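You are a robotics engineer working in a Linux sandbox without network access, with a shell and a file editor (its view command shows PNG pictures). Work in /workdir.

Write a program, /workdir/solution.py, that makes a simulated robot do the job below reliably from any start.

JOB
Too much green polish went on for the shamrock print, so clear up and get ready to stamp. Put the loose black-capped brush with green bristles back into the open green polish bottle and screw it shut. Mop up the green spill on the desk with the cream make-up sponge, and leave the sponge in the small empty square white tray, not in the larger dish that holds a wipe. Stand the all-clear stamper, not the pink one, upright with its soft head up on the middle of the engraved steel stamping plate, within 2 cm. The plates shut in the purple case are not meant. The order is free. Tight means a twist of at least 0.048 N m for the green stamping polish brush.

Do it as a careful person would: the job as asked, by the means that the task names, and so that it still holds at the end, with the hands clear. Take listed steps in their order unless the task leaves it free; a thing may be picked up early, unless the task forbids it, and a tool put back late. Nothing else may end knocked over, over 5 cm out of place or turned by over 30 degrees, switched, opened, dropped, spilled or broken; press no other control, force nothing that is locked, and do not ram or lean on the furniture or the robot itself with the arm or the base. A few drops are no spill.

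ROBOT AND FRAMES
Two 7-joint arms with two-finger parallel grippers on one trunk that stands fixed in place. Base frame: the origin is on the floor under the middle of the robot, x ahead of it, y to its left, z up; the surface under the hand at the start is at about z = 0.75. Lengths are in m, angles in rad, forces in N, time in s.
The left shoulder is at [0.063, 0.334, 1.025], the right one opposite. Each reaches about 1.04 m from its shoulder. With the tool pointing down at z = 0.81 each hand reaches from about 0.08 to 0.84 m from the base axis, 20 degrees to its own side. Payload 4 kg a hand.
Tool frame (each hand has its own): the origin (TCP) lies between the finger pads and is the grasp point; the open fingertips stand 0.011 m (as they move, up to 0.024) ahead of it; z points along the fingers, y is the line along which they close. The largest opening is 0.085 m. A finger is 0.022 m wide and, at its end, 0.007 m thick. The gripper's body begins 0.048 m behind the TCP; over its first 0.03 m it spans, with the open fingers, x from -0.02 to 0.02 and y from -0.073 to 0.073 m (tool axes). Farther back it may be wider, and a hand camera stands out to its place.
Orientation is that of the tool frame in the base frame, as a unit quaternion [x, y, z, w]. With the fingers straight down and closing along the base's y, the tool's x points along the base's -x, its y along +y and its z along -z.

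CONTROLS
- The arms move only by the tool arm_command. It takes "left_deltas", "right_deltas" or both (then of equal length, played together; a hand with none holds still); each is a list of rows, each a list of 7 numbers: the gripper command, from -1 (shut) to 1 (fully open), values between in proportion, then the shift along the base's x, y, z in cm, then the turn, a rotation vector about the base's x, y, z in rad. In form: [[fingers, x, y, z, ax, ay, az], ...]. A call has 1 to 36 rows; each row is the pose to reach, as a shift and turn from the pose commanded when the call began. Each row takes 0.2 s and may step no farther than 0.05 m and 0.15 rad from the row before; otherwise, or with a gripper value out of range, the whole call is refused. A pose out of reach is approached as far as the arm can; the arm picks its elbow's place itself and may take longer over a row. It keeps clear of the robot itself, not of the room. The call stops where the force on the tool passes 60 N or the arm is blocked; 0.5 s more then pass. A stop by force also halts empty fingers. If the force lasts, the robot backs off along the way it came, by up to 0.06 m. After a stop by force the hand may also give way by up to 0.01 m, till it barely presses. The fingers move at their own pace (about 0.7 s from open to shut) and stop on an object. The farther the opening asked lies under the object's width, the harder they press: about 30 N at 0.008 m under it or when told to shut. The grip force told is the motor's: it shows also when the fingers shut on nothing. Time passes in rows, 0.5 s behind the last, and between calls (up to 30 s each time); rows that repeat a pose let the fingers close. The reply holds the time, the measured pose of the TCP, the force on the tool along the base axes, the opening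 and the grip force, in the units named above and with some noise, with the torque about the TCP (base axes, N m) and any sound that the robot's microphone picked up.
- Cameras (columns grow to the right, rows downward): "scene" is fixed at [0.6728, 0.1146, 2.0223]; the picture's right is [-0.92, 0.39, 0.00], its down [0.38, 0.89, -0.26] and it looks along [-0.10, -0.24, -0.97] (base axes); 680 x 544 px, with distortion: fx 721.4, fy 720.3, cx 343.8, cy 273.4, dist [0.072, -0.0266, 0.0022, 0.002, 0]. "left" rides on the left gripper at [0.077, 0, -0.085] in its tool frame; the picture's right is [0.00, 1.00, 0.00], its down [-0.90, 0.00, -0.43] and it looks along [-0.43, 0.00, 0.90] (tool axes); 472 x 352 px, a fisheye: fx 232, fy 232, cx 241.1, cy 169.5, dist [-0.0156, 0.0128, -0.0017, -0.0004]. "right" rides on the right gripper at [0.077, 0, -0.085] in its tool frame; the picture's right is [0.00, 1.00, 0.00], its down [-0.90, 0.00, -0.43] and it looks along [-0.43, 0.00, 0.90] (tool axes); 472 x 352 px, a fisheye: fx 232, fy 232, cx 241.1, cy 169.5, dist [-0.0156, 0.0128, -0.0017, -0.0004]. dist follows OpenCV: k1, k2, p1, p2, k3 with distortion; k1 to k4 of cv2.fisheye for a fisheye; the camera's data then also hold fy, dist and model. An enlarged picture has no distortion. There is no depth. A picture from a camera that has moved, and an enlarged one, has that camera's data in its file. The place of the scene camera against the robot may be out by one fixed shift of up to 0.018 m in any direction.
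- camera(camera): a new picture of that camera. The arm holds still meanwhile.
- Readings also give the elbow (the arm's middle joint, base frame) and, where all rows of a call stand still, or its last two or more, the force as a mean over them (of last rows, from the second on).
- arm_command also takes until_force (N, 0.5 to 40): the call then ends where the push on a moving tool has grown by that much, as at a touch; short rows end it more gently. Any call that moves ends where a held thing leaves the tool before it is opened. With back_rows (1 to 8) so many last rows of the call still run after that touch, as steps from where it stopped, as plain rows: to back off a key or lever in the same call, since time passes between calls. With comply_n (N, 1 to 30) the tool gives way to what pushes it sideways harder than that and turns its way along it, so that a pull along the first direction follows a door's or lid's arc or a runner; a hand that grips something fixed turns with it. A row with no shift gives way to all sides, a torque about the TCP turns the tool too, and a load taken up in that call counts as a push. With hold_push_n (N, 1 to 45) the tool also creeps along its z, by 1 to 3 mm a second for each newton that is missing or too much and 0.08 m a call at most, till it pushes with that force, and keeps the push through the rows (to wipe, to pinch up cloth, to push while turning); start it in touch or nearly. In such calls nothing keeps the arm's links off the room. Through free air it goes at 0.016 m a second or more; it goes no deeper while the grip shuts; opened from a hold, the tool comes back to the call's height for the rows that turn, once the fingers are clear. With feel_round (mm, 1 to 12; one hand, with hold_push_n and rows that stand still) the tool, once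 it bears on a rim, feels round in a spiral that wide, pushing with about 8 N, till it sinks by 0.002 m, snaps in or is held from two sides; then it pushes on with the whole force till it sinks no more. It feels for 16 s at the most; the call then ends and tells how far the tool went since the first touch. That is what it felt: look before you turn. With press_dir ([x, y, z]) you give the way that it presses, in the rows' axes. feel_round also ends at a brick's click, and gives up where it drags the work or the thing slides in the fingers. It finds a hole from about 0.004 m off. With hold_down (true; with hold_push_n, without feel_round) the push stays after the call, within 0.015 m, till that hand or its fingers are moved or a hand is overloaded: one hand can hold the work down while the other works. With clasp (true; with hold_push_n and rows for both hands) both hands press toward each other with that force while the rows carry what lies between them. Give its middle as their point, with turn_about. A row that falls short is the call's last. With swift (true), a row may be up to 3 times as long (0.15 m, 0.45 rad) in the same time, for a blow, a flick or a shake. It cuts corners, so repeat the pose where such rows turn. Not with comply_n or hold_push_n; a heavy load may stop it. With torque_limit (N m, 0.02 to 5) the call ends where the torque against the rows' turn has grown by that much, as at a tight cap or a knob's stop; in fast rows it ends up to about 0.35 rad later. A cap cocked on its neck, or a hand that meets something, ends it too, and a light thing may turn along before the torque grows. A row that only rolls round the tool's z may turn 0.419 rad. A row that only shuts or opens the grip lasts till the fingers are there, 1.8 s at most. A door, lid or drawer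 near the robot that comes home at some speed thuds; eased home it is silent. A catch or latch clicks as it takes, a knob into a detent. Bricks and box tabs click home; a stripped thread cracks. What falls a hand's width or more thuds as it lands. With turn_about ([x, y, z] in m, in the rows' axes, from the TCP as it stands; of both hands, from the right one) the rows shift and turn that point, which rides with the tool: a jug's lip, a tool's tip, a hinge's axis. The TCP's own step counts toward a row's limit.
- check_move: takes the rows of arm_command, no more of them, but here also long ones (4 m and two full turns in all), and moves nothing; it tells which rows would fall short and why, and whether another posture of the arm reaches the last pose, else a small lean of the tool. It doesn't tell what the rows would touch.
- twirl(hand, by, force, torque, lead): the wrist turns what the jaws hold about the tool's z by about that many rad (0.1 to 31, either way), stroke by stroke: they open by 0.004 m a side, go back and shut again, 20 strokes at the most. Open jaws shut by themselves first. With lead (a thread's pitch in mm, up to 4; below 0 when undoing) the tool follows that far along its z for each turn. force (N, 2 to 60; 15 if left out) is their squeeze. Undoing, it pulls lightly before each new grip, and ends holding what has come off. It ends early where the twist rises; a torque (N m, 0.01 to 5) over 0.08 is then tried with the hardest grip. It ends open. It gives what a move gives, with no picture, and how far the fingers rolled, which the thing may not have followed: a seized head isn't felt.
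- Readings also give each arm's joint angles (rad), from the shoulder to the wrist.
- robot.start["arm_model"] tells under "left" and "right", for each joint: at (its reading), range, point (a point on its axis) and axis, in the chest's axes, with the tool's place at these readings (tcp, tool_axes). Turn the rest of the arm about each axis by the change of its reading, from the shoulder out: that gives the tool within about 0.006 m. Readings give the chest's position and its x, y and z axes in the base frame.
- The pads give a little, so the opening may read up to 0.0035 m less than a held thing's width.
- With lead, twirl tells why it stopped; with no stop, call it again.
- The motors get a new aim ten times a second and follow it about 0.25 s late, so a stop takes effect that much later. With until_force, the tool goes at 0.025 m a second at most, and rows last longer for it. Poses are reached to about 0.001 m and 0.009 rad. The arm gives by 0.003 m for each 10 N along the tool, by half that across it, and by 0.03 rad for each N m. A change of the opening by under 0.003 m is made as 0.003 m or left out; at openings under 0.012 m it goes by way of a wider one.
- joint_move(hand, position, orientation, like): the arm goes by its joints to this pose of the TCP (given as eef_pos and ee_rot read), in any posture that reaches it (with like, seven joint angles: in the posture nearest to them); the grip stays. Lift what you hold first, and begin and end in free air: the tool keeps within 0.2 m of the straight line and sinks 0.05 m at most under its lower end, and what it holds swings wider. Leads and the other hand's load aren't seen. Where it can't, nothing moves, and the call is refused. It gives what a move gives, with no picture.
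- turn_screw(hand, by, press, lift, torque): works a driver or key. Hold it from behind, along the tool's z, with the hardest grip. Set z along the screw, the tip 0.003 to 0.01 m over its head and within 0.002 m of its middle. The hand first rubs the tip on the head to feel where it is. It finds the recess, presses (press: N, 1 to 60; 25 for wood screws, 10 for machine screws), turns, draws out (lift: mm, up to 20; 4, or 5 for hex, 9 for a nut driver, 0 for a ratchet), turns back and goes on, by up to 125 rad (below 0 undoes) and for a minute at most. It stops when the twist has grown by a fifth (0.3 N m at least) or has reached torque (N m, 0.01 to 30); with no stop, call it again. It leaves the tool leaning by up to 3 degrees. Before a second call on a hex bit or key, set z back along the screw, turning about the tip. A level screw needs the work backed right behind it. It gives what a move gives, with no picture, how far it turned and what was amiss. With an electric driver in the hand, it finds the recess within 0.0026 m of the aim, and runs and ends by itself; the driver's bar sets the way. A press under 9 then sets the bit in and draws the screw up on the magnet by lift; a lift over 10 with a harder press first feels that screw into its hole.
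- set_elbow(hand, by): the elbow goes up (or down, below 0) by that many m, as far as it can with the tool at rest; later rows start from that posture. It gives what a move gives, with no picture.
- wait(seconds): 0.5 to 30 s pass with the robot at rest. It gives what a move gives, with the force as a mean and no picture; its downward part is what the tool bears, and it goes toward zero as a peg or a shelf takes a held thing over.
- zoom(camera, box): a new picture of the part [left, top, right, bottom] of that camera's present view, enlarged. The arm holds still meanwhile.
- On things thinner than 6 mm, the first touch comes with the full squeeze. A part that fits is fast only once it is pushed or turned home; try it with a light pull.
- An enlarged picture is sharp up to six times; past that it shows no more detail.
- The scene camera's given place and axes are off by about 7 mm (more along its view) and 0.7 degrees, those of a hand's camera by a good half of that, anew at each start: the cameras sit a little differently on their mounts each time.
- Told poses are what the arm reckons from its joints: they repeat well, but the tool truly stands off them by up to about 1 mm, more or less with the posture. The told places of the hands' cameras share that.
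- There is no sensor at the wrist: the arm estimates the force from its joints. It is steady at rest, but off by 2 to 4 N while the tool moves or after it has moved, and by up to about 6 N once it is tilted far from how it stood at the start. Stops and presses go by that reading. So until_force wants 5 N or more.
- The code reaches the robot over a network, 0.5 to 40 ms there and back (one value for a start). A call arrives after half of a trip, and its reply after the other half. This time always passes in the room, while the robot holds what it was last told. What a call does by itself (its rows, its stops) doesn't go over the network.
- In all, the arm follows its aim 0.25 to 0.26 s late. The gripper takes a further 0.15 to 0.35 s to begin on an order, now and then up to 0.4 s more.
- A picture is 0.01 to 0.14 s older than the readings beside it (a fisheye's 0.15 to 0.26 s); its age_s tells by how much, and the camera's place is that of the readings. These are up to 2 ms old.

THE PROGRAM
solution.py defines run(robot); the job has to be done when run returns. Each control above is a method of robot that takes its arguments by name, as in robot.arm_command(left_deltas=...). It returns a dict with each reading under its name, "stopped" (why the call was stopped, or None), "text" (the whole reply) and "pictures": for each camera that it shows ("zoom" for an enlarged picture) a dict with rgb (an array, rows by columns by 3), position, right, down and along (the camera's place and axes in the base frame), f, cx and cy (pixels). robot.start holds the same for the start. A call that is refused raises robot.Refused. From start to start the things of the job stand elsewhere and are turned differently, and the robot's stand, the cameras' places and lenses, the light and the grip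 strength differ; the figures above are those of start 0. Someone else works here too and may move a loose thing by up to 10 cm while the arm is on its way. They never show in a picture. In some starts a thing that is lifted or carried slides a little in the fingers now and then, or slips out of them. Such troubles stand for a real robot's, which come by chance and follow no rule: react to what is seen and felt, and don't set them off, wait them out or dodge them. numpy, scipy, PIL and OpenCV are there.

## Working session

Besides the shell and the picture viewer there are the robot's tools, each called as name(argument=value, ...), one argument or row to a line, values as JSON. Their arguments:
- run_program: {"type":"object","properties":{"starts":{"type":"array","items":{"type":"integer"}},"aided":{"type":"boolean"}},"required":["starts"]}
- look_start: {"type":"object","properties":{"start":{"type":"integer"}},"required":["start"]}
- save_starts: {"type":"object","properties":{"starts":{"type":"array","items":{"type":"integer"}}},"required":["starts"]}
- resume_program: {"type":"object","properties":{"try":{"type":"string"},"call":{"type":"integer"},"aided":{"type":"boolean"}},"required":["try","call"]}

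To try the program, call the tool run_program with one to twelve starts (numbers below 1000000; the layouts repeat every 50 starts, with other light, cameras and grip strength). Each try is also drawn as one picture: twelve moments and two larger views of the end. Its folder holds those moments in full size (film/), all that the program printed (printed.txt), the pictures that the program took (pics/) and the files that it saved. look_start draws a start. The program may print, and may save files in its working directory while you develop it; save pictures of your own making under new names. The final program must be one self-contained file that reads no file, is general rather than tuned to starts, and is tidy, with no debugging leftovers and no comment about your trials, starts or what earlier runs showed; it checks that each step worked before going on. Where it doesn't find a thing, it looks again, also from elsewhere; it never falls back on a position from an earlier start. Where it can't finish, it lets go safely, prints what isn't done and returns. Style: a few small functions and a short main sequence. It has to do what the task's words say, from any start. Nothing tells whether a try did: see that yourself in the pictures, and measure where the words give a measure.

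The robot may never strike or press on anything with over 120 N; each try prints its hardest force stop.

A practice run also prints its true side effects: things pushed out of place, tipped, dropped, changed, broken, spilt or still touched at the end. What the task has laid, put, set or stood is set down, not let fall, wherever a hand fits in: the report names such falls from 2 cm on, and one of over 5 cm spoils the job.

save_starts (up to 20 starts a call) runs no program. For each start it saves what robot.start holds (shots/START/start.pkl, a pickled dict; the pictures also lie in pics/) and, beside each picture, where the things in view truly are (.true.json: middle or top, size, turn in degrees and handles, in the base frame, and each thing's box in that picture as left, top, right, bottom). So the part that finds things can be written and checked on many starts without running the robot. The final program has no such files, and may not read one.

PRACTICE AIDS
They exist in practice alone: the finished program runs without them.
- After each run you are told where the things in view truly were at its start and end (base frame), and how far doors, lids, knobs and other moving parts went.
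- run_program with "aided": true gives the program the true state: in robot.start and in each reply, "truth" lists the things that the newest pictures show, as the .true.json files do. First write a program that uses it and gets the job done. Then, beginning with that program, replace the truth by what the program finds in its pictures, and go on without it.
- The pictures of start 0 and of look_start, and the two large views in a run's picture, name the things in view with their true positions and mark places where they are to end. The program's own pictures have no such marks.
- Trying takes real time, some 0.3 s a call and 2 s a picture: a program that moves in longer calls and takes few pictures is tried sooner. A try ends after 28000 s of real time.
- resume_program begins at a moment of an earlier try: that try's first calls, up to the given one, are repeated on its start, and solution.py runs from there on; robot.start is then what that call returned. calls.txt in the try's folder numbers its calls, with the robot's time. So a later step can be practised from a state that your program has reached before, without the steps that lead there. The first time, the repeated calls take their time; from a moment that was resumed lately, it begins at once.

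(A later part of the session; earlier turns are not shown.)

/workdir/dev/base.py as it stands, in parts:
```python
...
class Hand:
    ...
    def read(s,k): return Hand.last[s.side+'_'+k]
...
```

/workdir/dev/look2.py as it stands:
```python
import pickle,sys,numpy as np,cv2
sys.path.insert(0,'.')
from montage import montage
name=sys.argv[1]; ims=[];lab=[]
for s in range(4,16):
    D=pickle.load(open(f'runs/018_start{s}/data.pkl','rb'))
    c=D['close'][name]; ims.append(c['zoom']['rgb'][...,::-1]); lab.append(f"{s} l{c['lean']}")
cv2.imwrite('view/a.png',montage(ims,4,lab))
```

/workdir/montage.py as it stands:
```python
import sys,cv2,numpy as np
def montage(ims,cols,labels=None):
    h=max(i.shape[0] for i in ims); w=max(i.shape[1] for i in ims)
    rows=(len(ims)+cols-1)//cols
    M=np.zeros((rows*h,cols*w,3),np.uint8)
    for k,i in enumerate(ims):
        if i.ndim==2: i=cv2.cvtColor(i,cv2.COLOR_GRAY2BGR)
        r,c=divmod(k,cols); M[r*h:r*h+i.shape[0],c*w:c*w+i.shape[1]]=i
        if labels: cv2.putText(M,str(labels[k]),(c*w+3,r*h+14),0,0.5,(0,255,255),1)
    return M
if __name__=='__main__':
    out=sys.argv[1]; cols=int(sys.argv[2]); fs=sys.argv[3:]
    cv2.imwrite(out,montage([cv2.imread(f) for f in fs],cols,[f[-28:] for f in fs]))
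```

View /workdir/view/b.png

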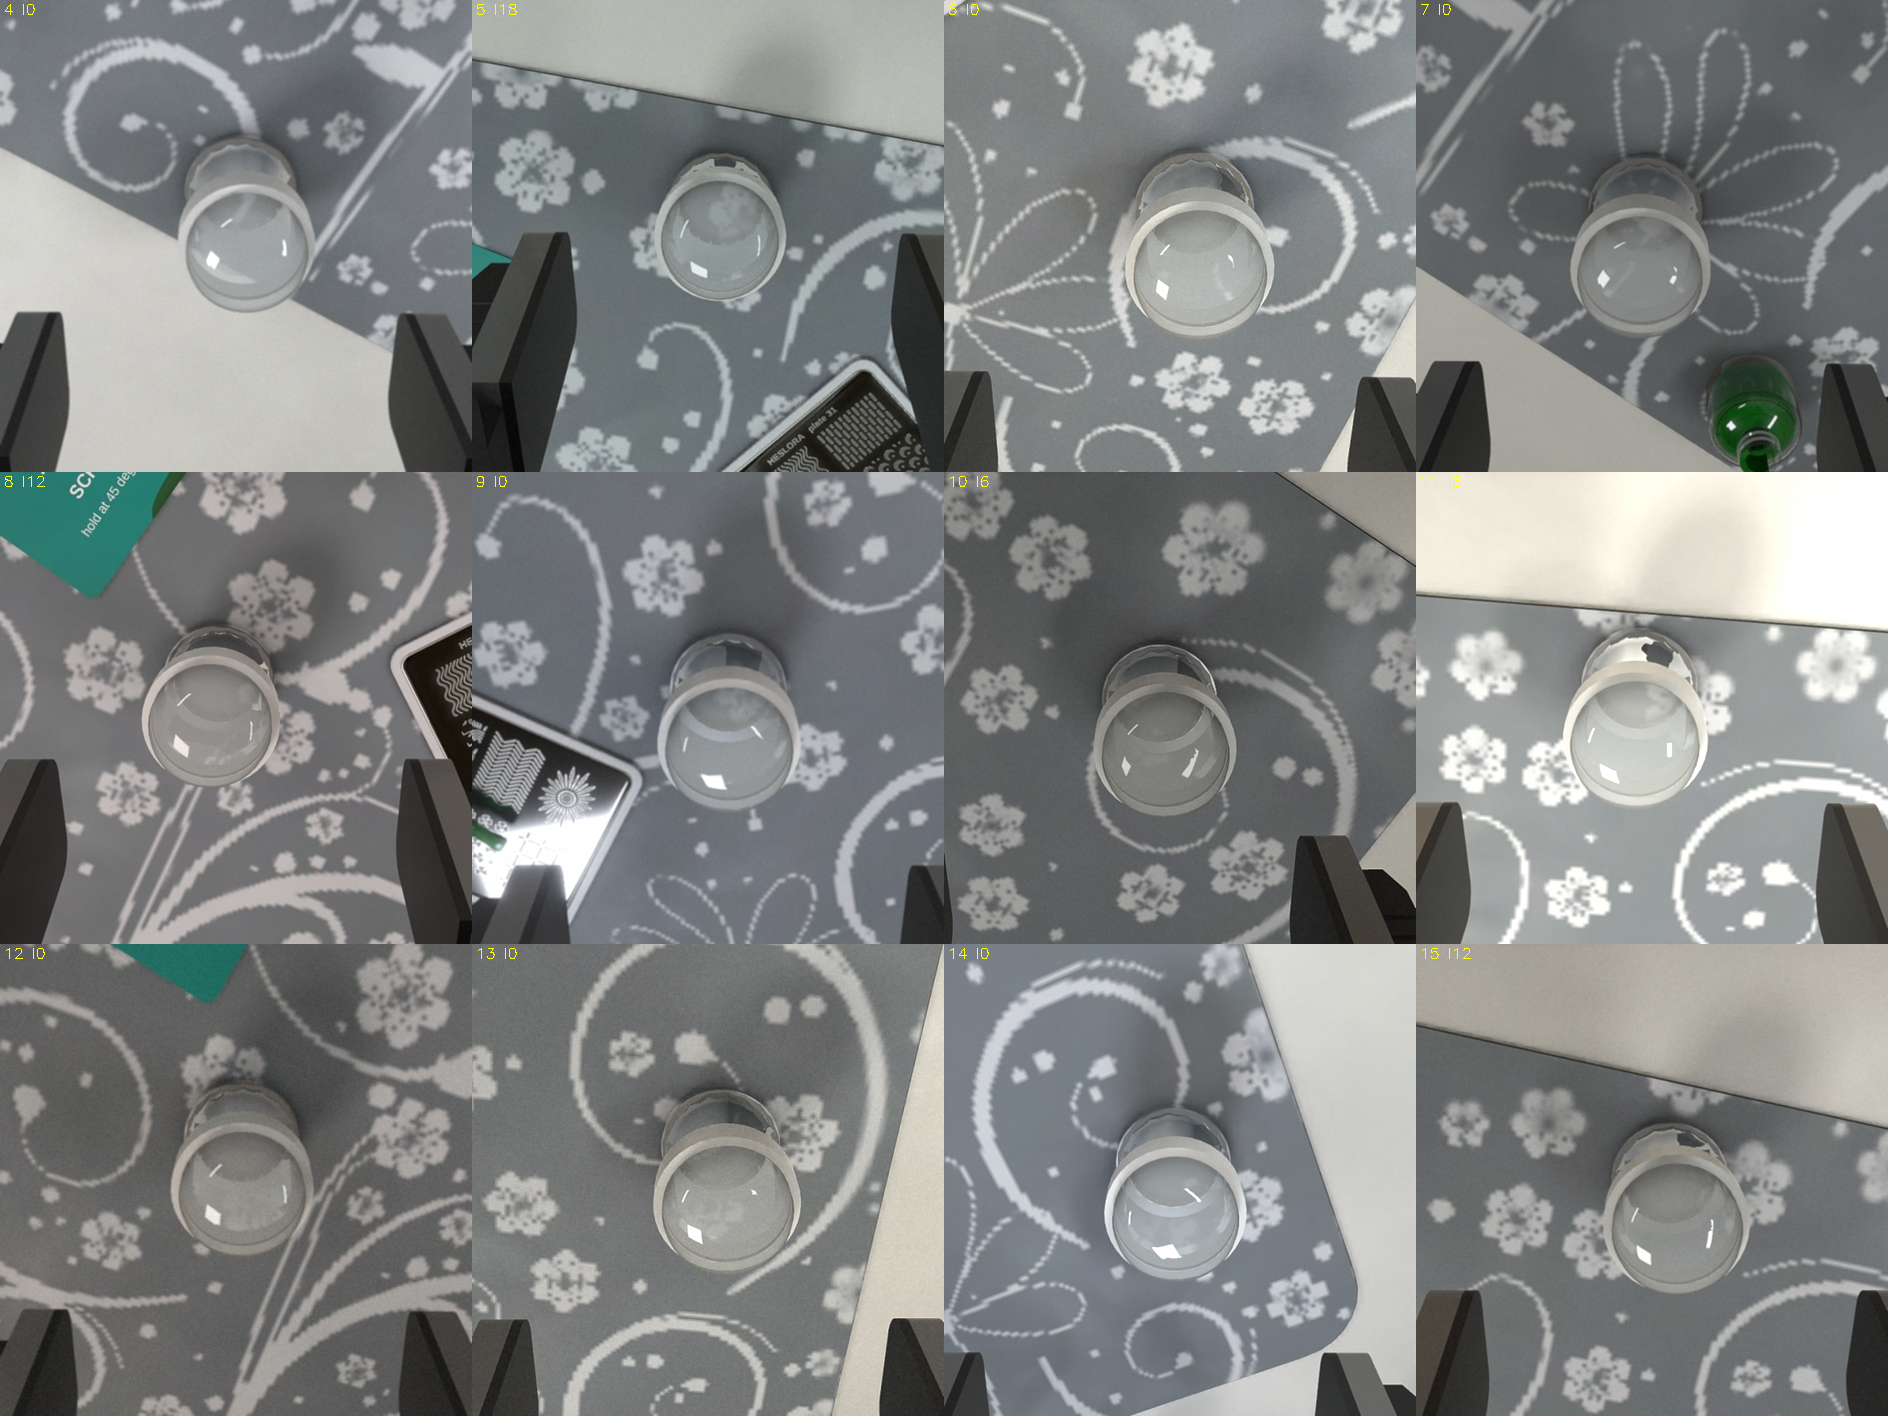

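View /workdir/view/a.png

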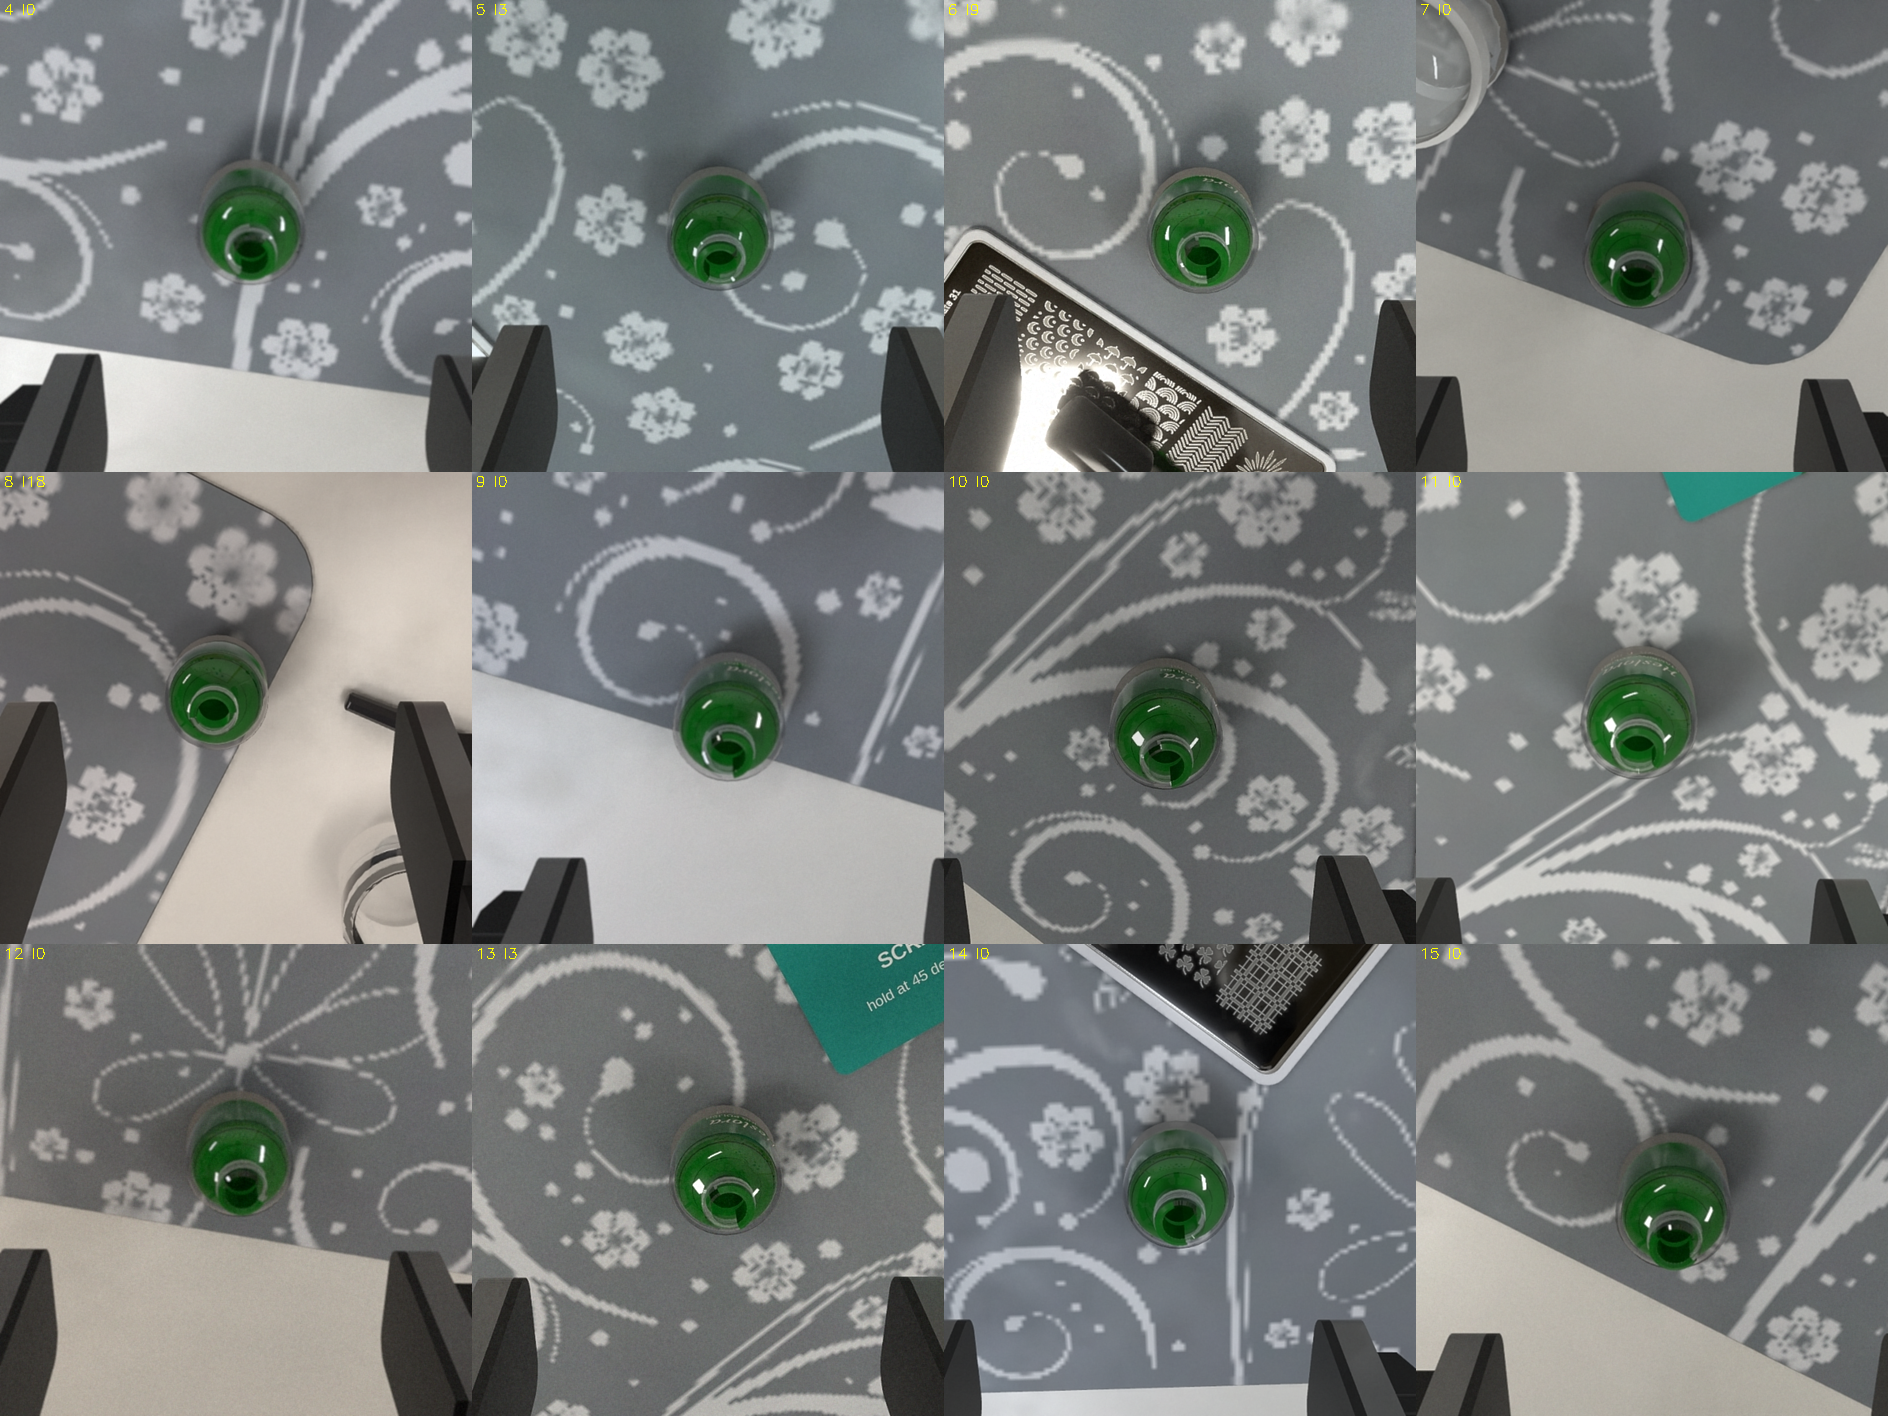

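```bash
cd /workdir; python dev/look2.py 'green stamping polish brush'; cp view/a.png view/b.png; python dev/look2.py 'bead tray';  python -c "
import cv2;a=cv2.imread('view/a.png');cv2.imwrite('view/c.png',cv2.resize(a,None,fx=.6,fy=.6,interpolation=cv2.INTER_AREA))"; python dev/look2.py 'make-up sponge'; python -c "
import cv2,numpy as np;a=cv2.imread('view/a.png');a=cv2.resize(a,None,fx=.6,fy=.6,interpolation=cv2.INTER_AREA);cv2.imwrite('view/c.png',np.vstack([cv2.imread('view/c.png'),a]))"
```

```text
(no output)
```

View /workdir/view/b.png

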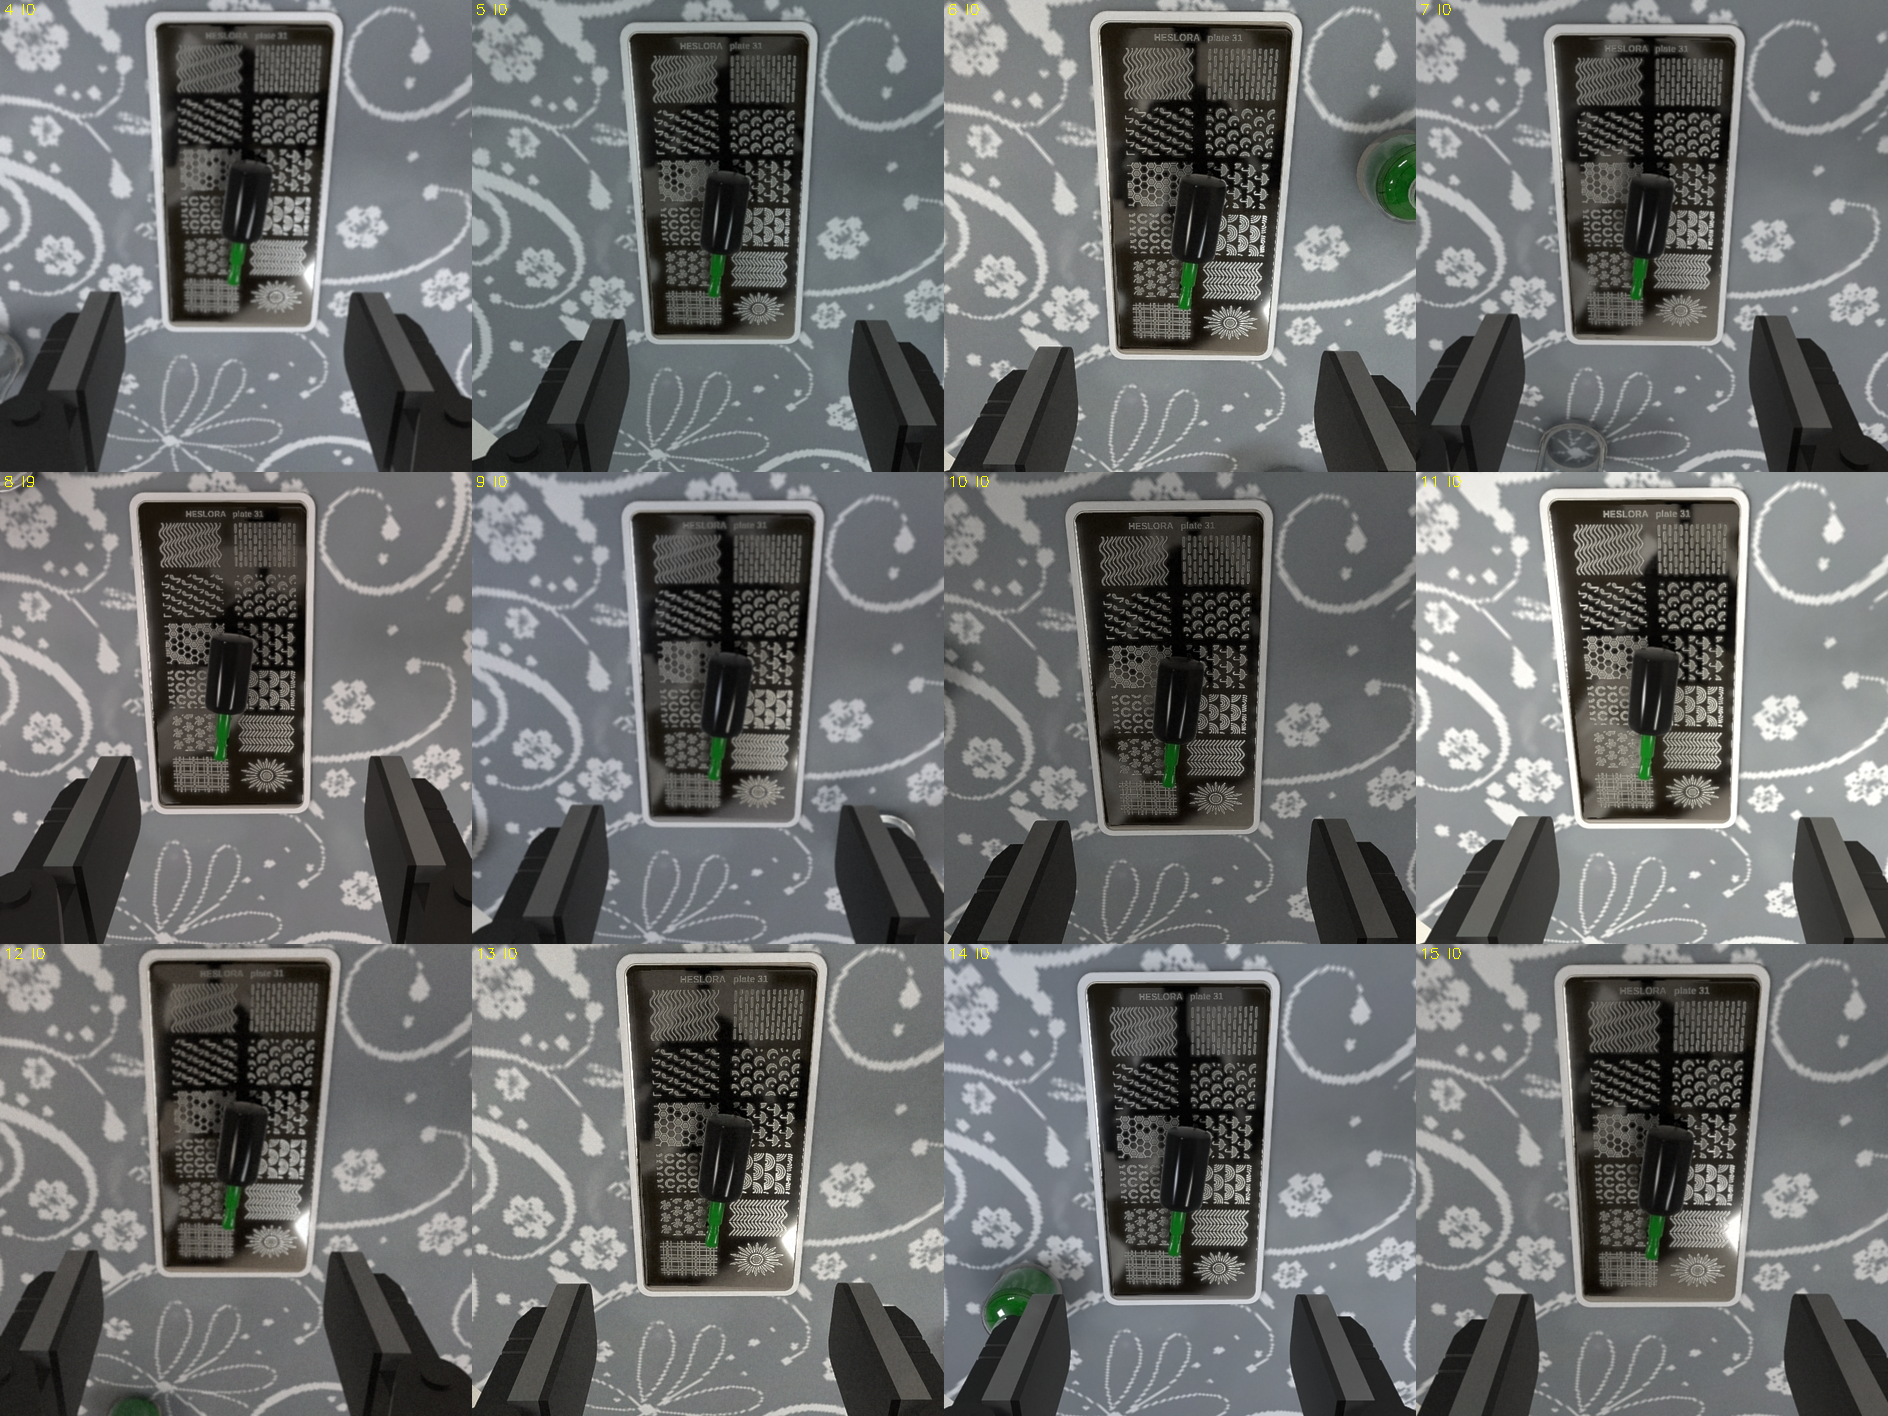

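View /workdir/view/c.png

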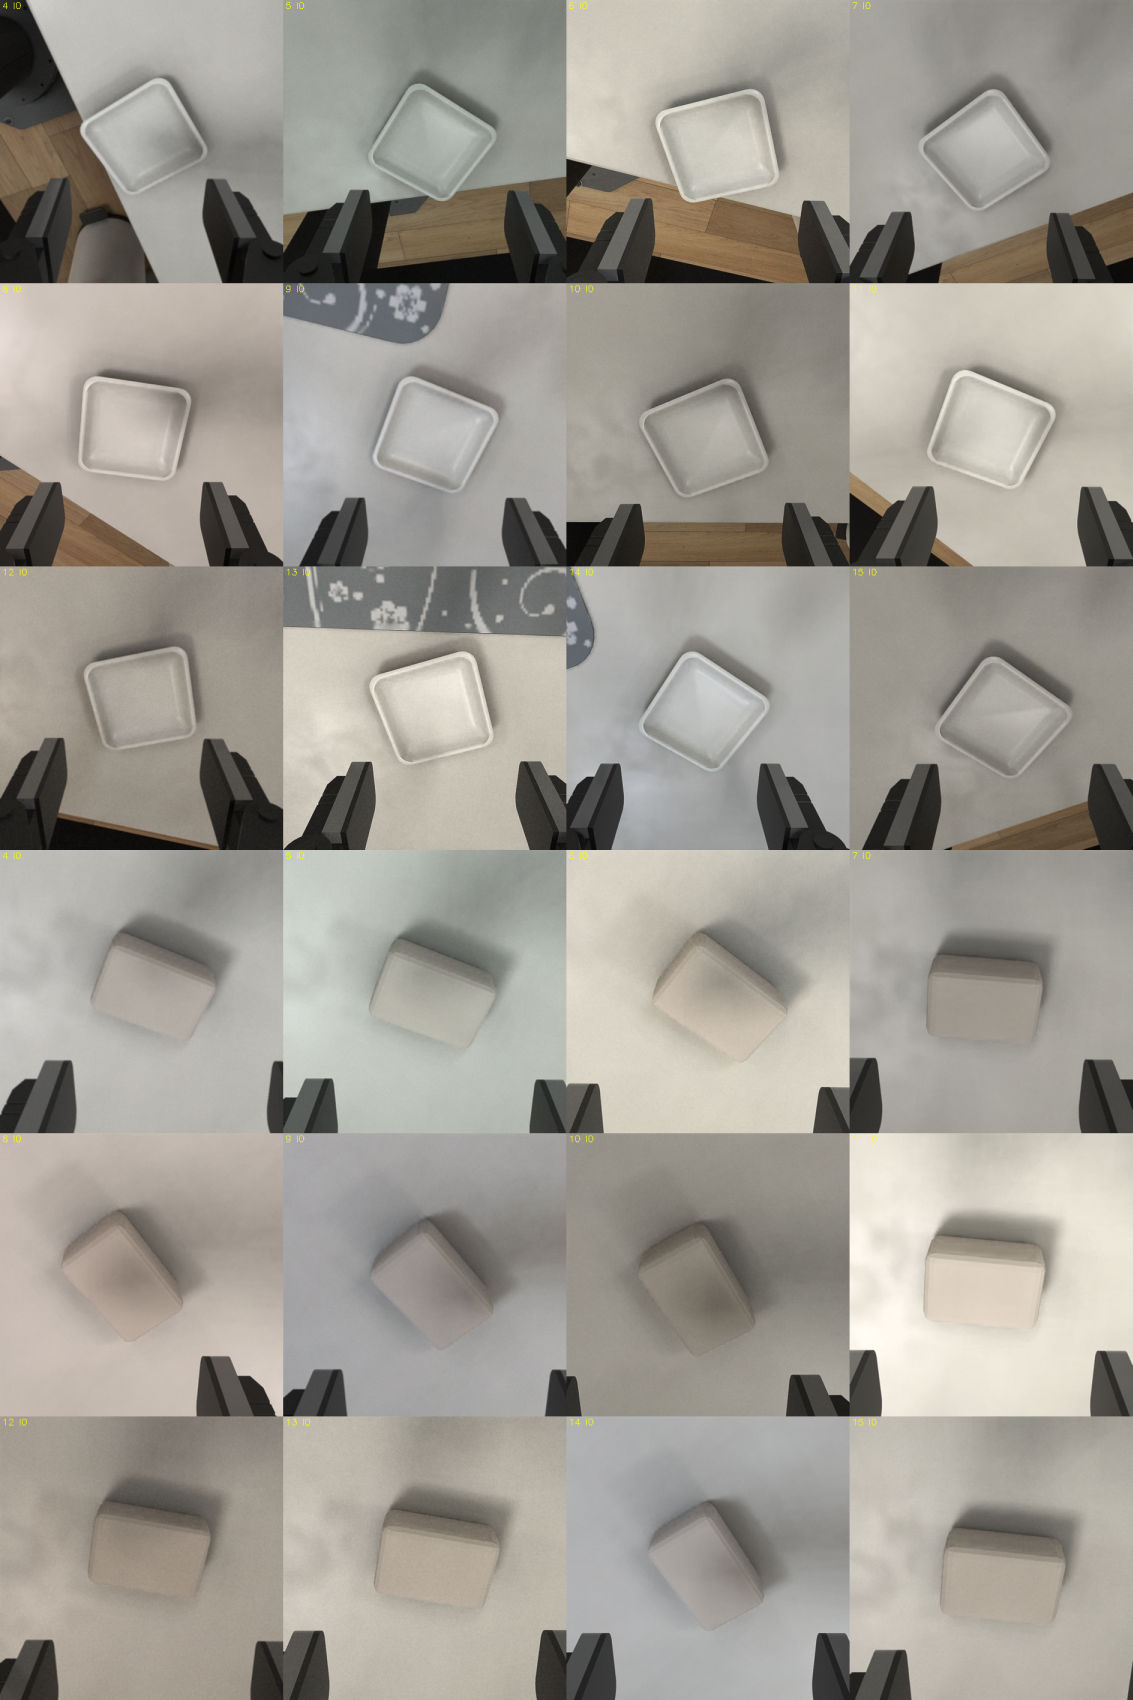

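```bash
cd /workdir; mkdir -p src; cat > src/a_geom.py <<'E'
"""Cap the green polish, mop up its spill and stand the clear stamper on the plate."""
from itertools import combinations

import cv2
import numpy as np
from scipy.optimize import least_squares
from scipy.spatial.transform import Rotation

UP = np.array([0.0, 0.0, 1.0])
DESK, MAT, PLATE = 0.750, 0.752, 0.754      # heights of the surfaces
rad = np.radians


class Trouble(Exception):
    """A step did not work as it should."""


# ---------------------------------------------------------------- geometry

def level(angle):
    return np.array([np.cos(angle), np.sin(angle), 0.0])


def bearing(vector):
    return np.arctan2(vector[1], vector[0])


def wrap(angle):
    return (angle + np.pi) % (2 * np.pi) - np.pi


def turn(rotvec):
    return Rotation.from_rotvec(rotvec).as_matrix()


def at_height(point, z):
    return np.array([point[0], point[1], z])


def apart(a, b):
    """Level distance between points."""
    return np.linalg.norm(np.asarray(a)[..., :2] - np.asarray(b)[..., :2], axis=-1)


E
cat > src/b_view.py <<'E'
# ---------------------------------------------------------------- pictures

class View:
    """A hand camera's picture. `mount` is that camera's shared correction (shift, turn)."""

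    def __init__(self, picture, mount):
        self.picture, self.mount = picture, mount
        self.rgb = picture["rgb"].astype(np.float32)
        self.fisheye = picture.get("model") == "fisheye"
        self.middle = np.array([picture["cx"], picture["cy"]])

    def pose(self):
        axes = np.stack([self.picture[k] for k in ("right", "down", "along")], axis=1)
        return self.picture["position"] + axes @ self.mount[:3], axes @ turn(self.mount[3:])

    def project(self, points):
        place, axes = self.pose()
        local = (np.asarray(points) - place) @ axes
        off = np.maximum(np.hypot(local[..., 0], local[..., 1]), 1e-9)
        angle = np.arctan2(off, local[..., 2])
        if self.fisheye:
            radius = angle * np.polyval([*self.picture["dist"][::-1], 1.0], angle ** 2)
        else:
            radius = np.tan(np.minimum(angle, 1.5))
        return self.middle + local[..., :2] * (self.picture["f"] * radius / off)[..., None]

    def ground(self, pixels, z):
        """Where the rays through these pixels meet the height z."""
        flat = (np.reshape(pixels, (-1, 2)) - self.middle) / self.picture["f"]
        if self.fisheye:
            flat = cv2.fisheye.undistortPoints(flat[None], np.eye(3), np.array(self.picture["dist"]))[0]
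        place, axes = self.pose()
        rays = np.c_[flat, np.ones(len(flat))] @ axes.T
        return place + rays * ((z - place[2]) / np.minimum(rays[:, 2:], -1e-6))

    def shows(self, pixels):
        """Whether these pixels lie in the picture, clear of the lens's edge and the open fingers."""
        u, v = pixels[..., 0], pixels[..., 1]
        inside = (u > 1) & (v > 1) & (u < self.rgb.shape[1] - 2) & (v < self.rgb.shape[0] - 2)
        if not self.fisheye:
            return inside
        off = pixels - self.middle
        return inside & (np.hypot(off[..., 0], off[..., 1]) < 230) & (off[..., 1] < 22)

    def sample(self, image, points):
        """The image's values at a 2-D array of points; NaN where they aren't shown."""
        pixels = self.project(points).astype(np.float32)
        values = cv2.remap(image, pixels[..., 0], pixels[..., 1], cv2.INTER_LINEAR)
        values[~self.shows(pixels)] = np.nan
        return values


def grid(middle, half, step, z):
    """Points of a level square; rows run along x and columns along y."""
    line = np.arange(-half, half + step / 2, step)
    x, y = np.meshgrid(middle[0] + line, middle[1] + line, indexing="ij")
    return np.stack([x, y, np.full_like(x, z)], axis=-1)


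def brightness(view):
    return np.log(view.rgb.mean(axis=2) + 10)


def blur(image, sigma):
    return cv2.GaussianBlur(image, (0, 0), sigma)


def mat_matches(views, middle):
    """Pairs of pixels, in two views each, that show the same bit of flat pattern."""
    points = grid(middle, 0.28, 0.001, MAT)
    tops = []
    for view in views:
        top = view.sample(brightness(view), points)
        top = blur(top, 1.2) - blur(top, 4)
        tops.append((np.clip(128 + 400 * np.nan_to_num(top), 0, 255).astype(np.uint8), np.isfinite(top)))
    matches = []
    for i, j in combinations(range(len(views)), 2):
        both = cv2.erode((tops[i][1] & tops[j][1]).astype(np.uint8), np.ones((9, 9)))
        here = cv2.goodFeaturesToTrack(tops[i][0], 150, 0.15, 10, mask=both, blockSize=7)
        if here is None:
            continue
        there = cv2.calcOpticalFlowPyrLK(tops[i][0], tops[j][0], here, None, maxLevel=2)[0]
        back = cv2.calcOpticalFlowPyrLK(tops[j][0], tops[i][0], there, None, maxLevel=2)[0]
        good = np.linalg.norm(back - here, axis=2)[:, 0] < 0.3
        if good.sum() >= 8:
            a, b = (points[0, 0] + 0.001 * np.c_[p[good, 0, ::-1], np.zeros(good.sum())] for p in (here, there))
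            matches.append((views[i], views[i].project(a), views[j], views[j].project(b)))
    return matches


def calibrate(views, mounts, middle):
    """Correct the cameras' mounts in place, so that all views agree on the mat's pattern."""
    def misfit(values, matches):
        mounts[:] = values.reshape(mounts.shape)
        gaps = [(a.ground(pa, MAT) - b.ground(pb, MAT))[:, :2].ravel() for a, pa, b, pb in matches]
        return np.concatenate([*gaps, 0.02 * values])

    for scale in (0.001, 0.0003):
        matches = mat_matches(views, middle)
        best = least_squares(misfit, mounts.flatten(), args=(matches,), loss="cauchy", f_scale=scale, x_scale=0.005)
        left = np.median(np.abs(misfit(best.x, matches)))
    return left, sum(len(m[1]) for m in matches)


E
cat > dev/data.py <<'E'
import pickle,numpy as np,sys,os,time,cv2,glob
sys.path.insert(0,'/workdir')
from montage import montage
np.set_printoptions(precision=4,suppress=True,linewidth=200)
def source(*parts):
    ns={}
    exec(''.join(open(f).read() for p in parts for f in glob.glob(f'/workdir/src/{p}_*.py')),ns); return ns
def load(s): return pickle.load(open(f'/workdir/runs/018_start{s}/data.pkl','rb'))
E
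cat > dev/t1.py <<'E'
from data import *
globals().update(source('a','b'))
out={}
for s in range(4,16):
    D=load(s); M=np.zeros((2,6))
    V=[View(p,M[k]) for k,side in enumerate(('left','right')) for p in D['survey'][side]]
    t=time.time(); r=calibrate(V,M,[0.68,-0.1]); out[s]=M.copy()
    print(s,round(r[0]*1000,3),r[1],np.round(M[0]*1000,1),np.round(M[1]*1000,1),round(time.time()-t,1))
pickle.dump(out,open('mounts.pkl','wb'))
E
cd dev; python t1.py
```

```text
4 0.387 532 [ 0.7 -1.1  3.4 -7.8  4.7  7.6] [-1.9  4.2 -5.8 -0.6 -3.1 -0.1] 7.3
5 0.316 940 [-0.9 -0.1 -6.9  0.3 -6.3  2.5] [-0.6 -1.5 -7.4 -8.3 -1.9 -4.9] 5.0
6 0.257 959 [  1.4  -2.6 -10.3  -9.7  -3.3   4.5] [ -1.6   2.3   5.7   9.9  -7.  -10. ] 5.4
7 0.205 780 [ 0.9  0.4  2.  -7.6 -0.2 -9.1] [  3.   -2.9  -3.6  -2.7   3.3 -10.5] 5.3
8 0.327 1012 [-1.6  1.3 -5.   5.5 -1.5  4.6] [ 4.5  1.1 -0.3 -5.1  8.5  1.6] 5.5
9 0.243 652 [-3.9  5.9 -0.2 -1.6 -5.9 -4. ] [-1.9 -0.2 -3.9  6.9 -0.8 -3.9] 4.8
10 0.36 798 [-2.9  2.8 -7.7  5.3  9.9 -1.2] [ 2.4 -2.5  1.   9.6  3.6  6.2] 5.6
11 0.441 1065 [ 0.1 -0.3 -5.8 -8.9 -4.9 11. ] [ 4.8  1.6  4.2  7.9 -4.3  3.1] 8.8
12 0.303 1164 [ 1.7 -0.1 -8.9 -9.7  1.7  8.5] [ -1.7   3.3  -4.5 -13.6  -0.5  -5.3] 11.4
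13 0.253 827 [ 1.   0.4 -9.1 -9.8  1.5 -0.1] [-2.6  2.   2.7 -3.7 -0.1  6.2] 5.7
14 0.367 832 [  5.3   0.9  -0.2 -10.3 -10.4   4.9] [ 1.4 -0.6 -4.3  0.2  5.5  1.9] 5.8
15 0.28 681 [ 0.2  1.1 -7.2 -7.4  3.5  3.2] [-4.  -2.8  8.7  6.2 -0.4  1.8] 7.7
```

```bash
cd /workdir/dev; cat >> data.py <<'E'
def views(s,View):
    D=load(s); M=pickle.load(open('/workdir/dev/mounts.pkl','rb'))[s]
    return D,M,[View(p,M[k]) for k,side in enumerate(('left','right')) for p in D['survey'][side]]
E
cat > t2.py <<'E'
from data import *
import warnings; warnings.simplefilter('ignore')
globals().update(source('a','b'))
ims=[]
for s in (4,8,11):
    D,M,V=views(s,View)
    for z in (MAT,0.79):
        P=grid([0.62,-0.12],0.37,0.0012,z)
        T=np.stack([v.sample(v.rgb,P) for v in V])
        ims.append(np.nan_to_num(np.nanmedian(T,0)).astype(np.uint8)[::-1,::-1,::-1])
cv2.imwrite('../view/a.png',montage(ims[0::2]+ims[1::2],3))
E
python t2.py
```

```text
(no output)
```

View /workdir/view/a.png

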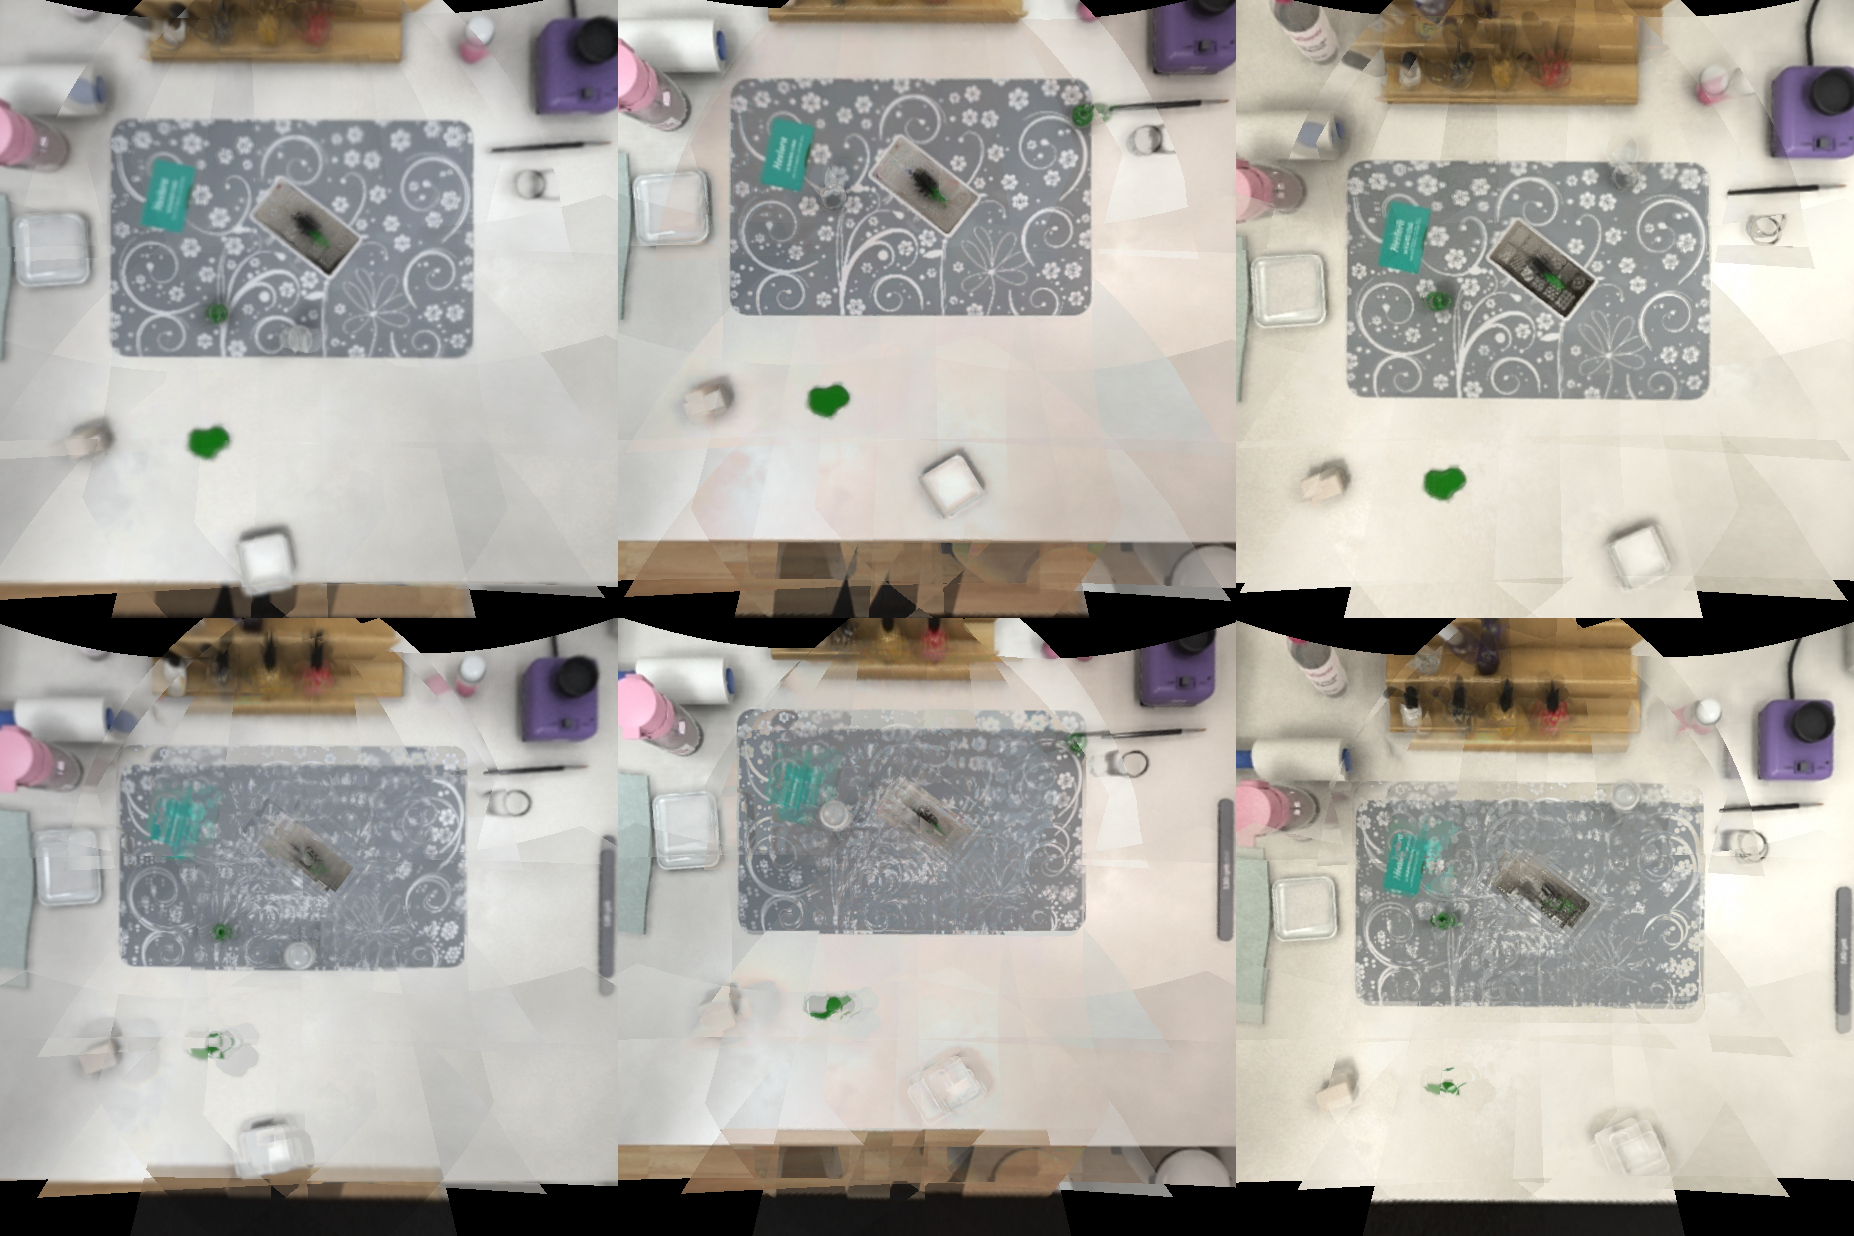

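```bash
cd /workdir/dev; cat > t3.py <<'E'
from data import *
import warnings; warnings.simplefilter('ignore')
globals().update(source('a','b'))
ims=[]
for name,z,half in (('nail stamper',0.791,0.03),('stamping polish bottle',0.786,0.03),('bead tray',0.761,0.05),('make-up sponge',0.772,0.04)):
  for s in (4,5,8,11,13,15):
    D,M,V=views(s,View)
    v=View(D['close'][name]['zoom'],M[1]); c=D['truth'][name]['centre']
    P=grid(c,half,half/150,z); im=np.nan_to_num(v.sample(v.rgb,P)).astype(np.uint8)[::-1,::-1,::-1].copy()
    k=150/half
    r={'nail stamper':0.016,'stamping polish bottle':0.00525}.get(name)
    if r: cv2.circle(im,(150,150),int(r*k),(0,0,255),1)
    cv2.drawMarker(im,(150,150),(0,0,255),0,9)
    ims.append(im)
cv2.imwrite('../view/a.png',montage(ims,6))
E
python t3.py
```

```text
(no output)
```

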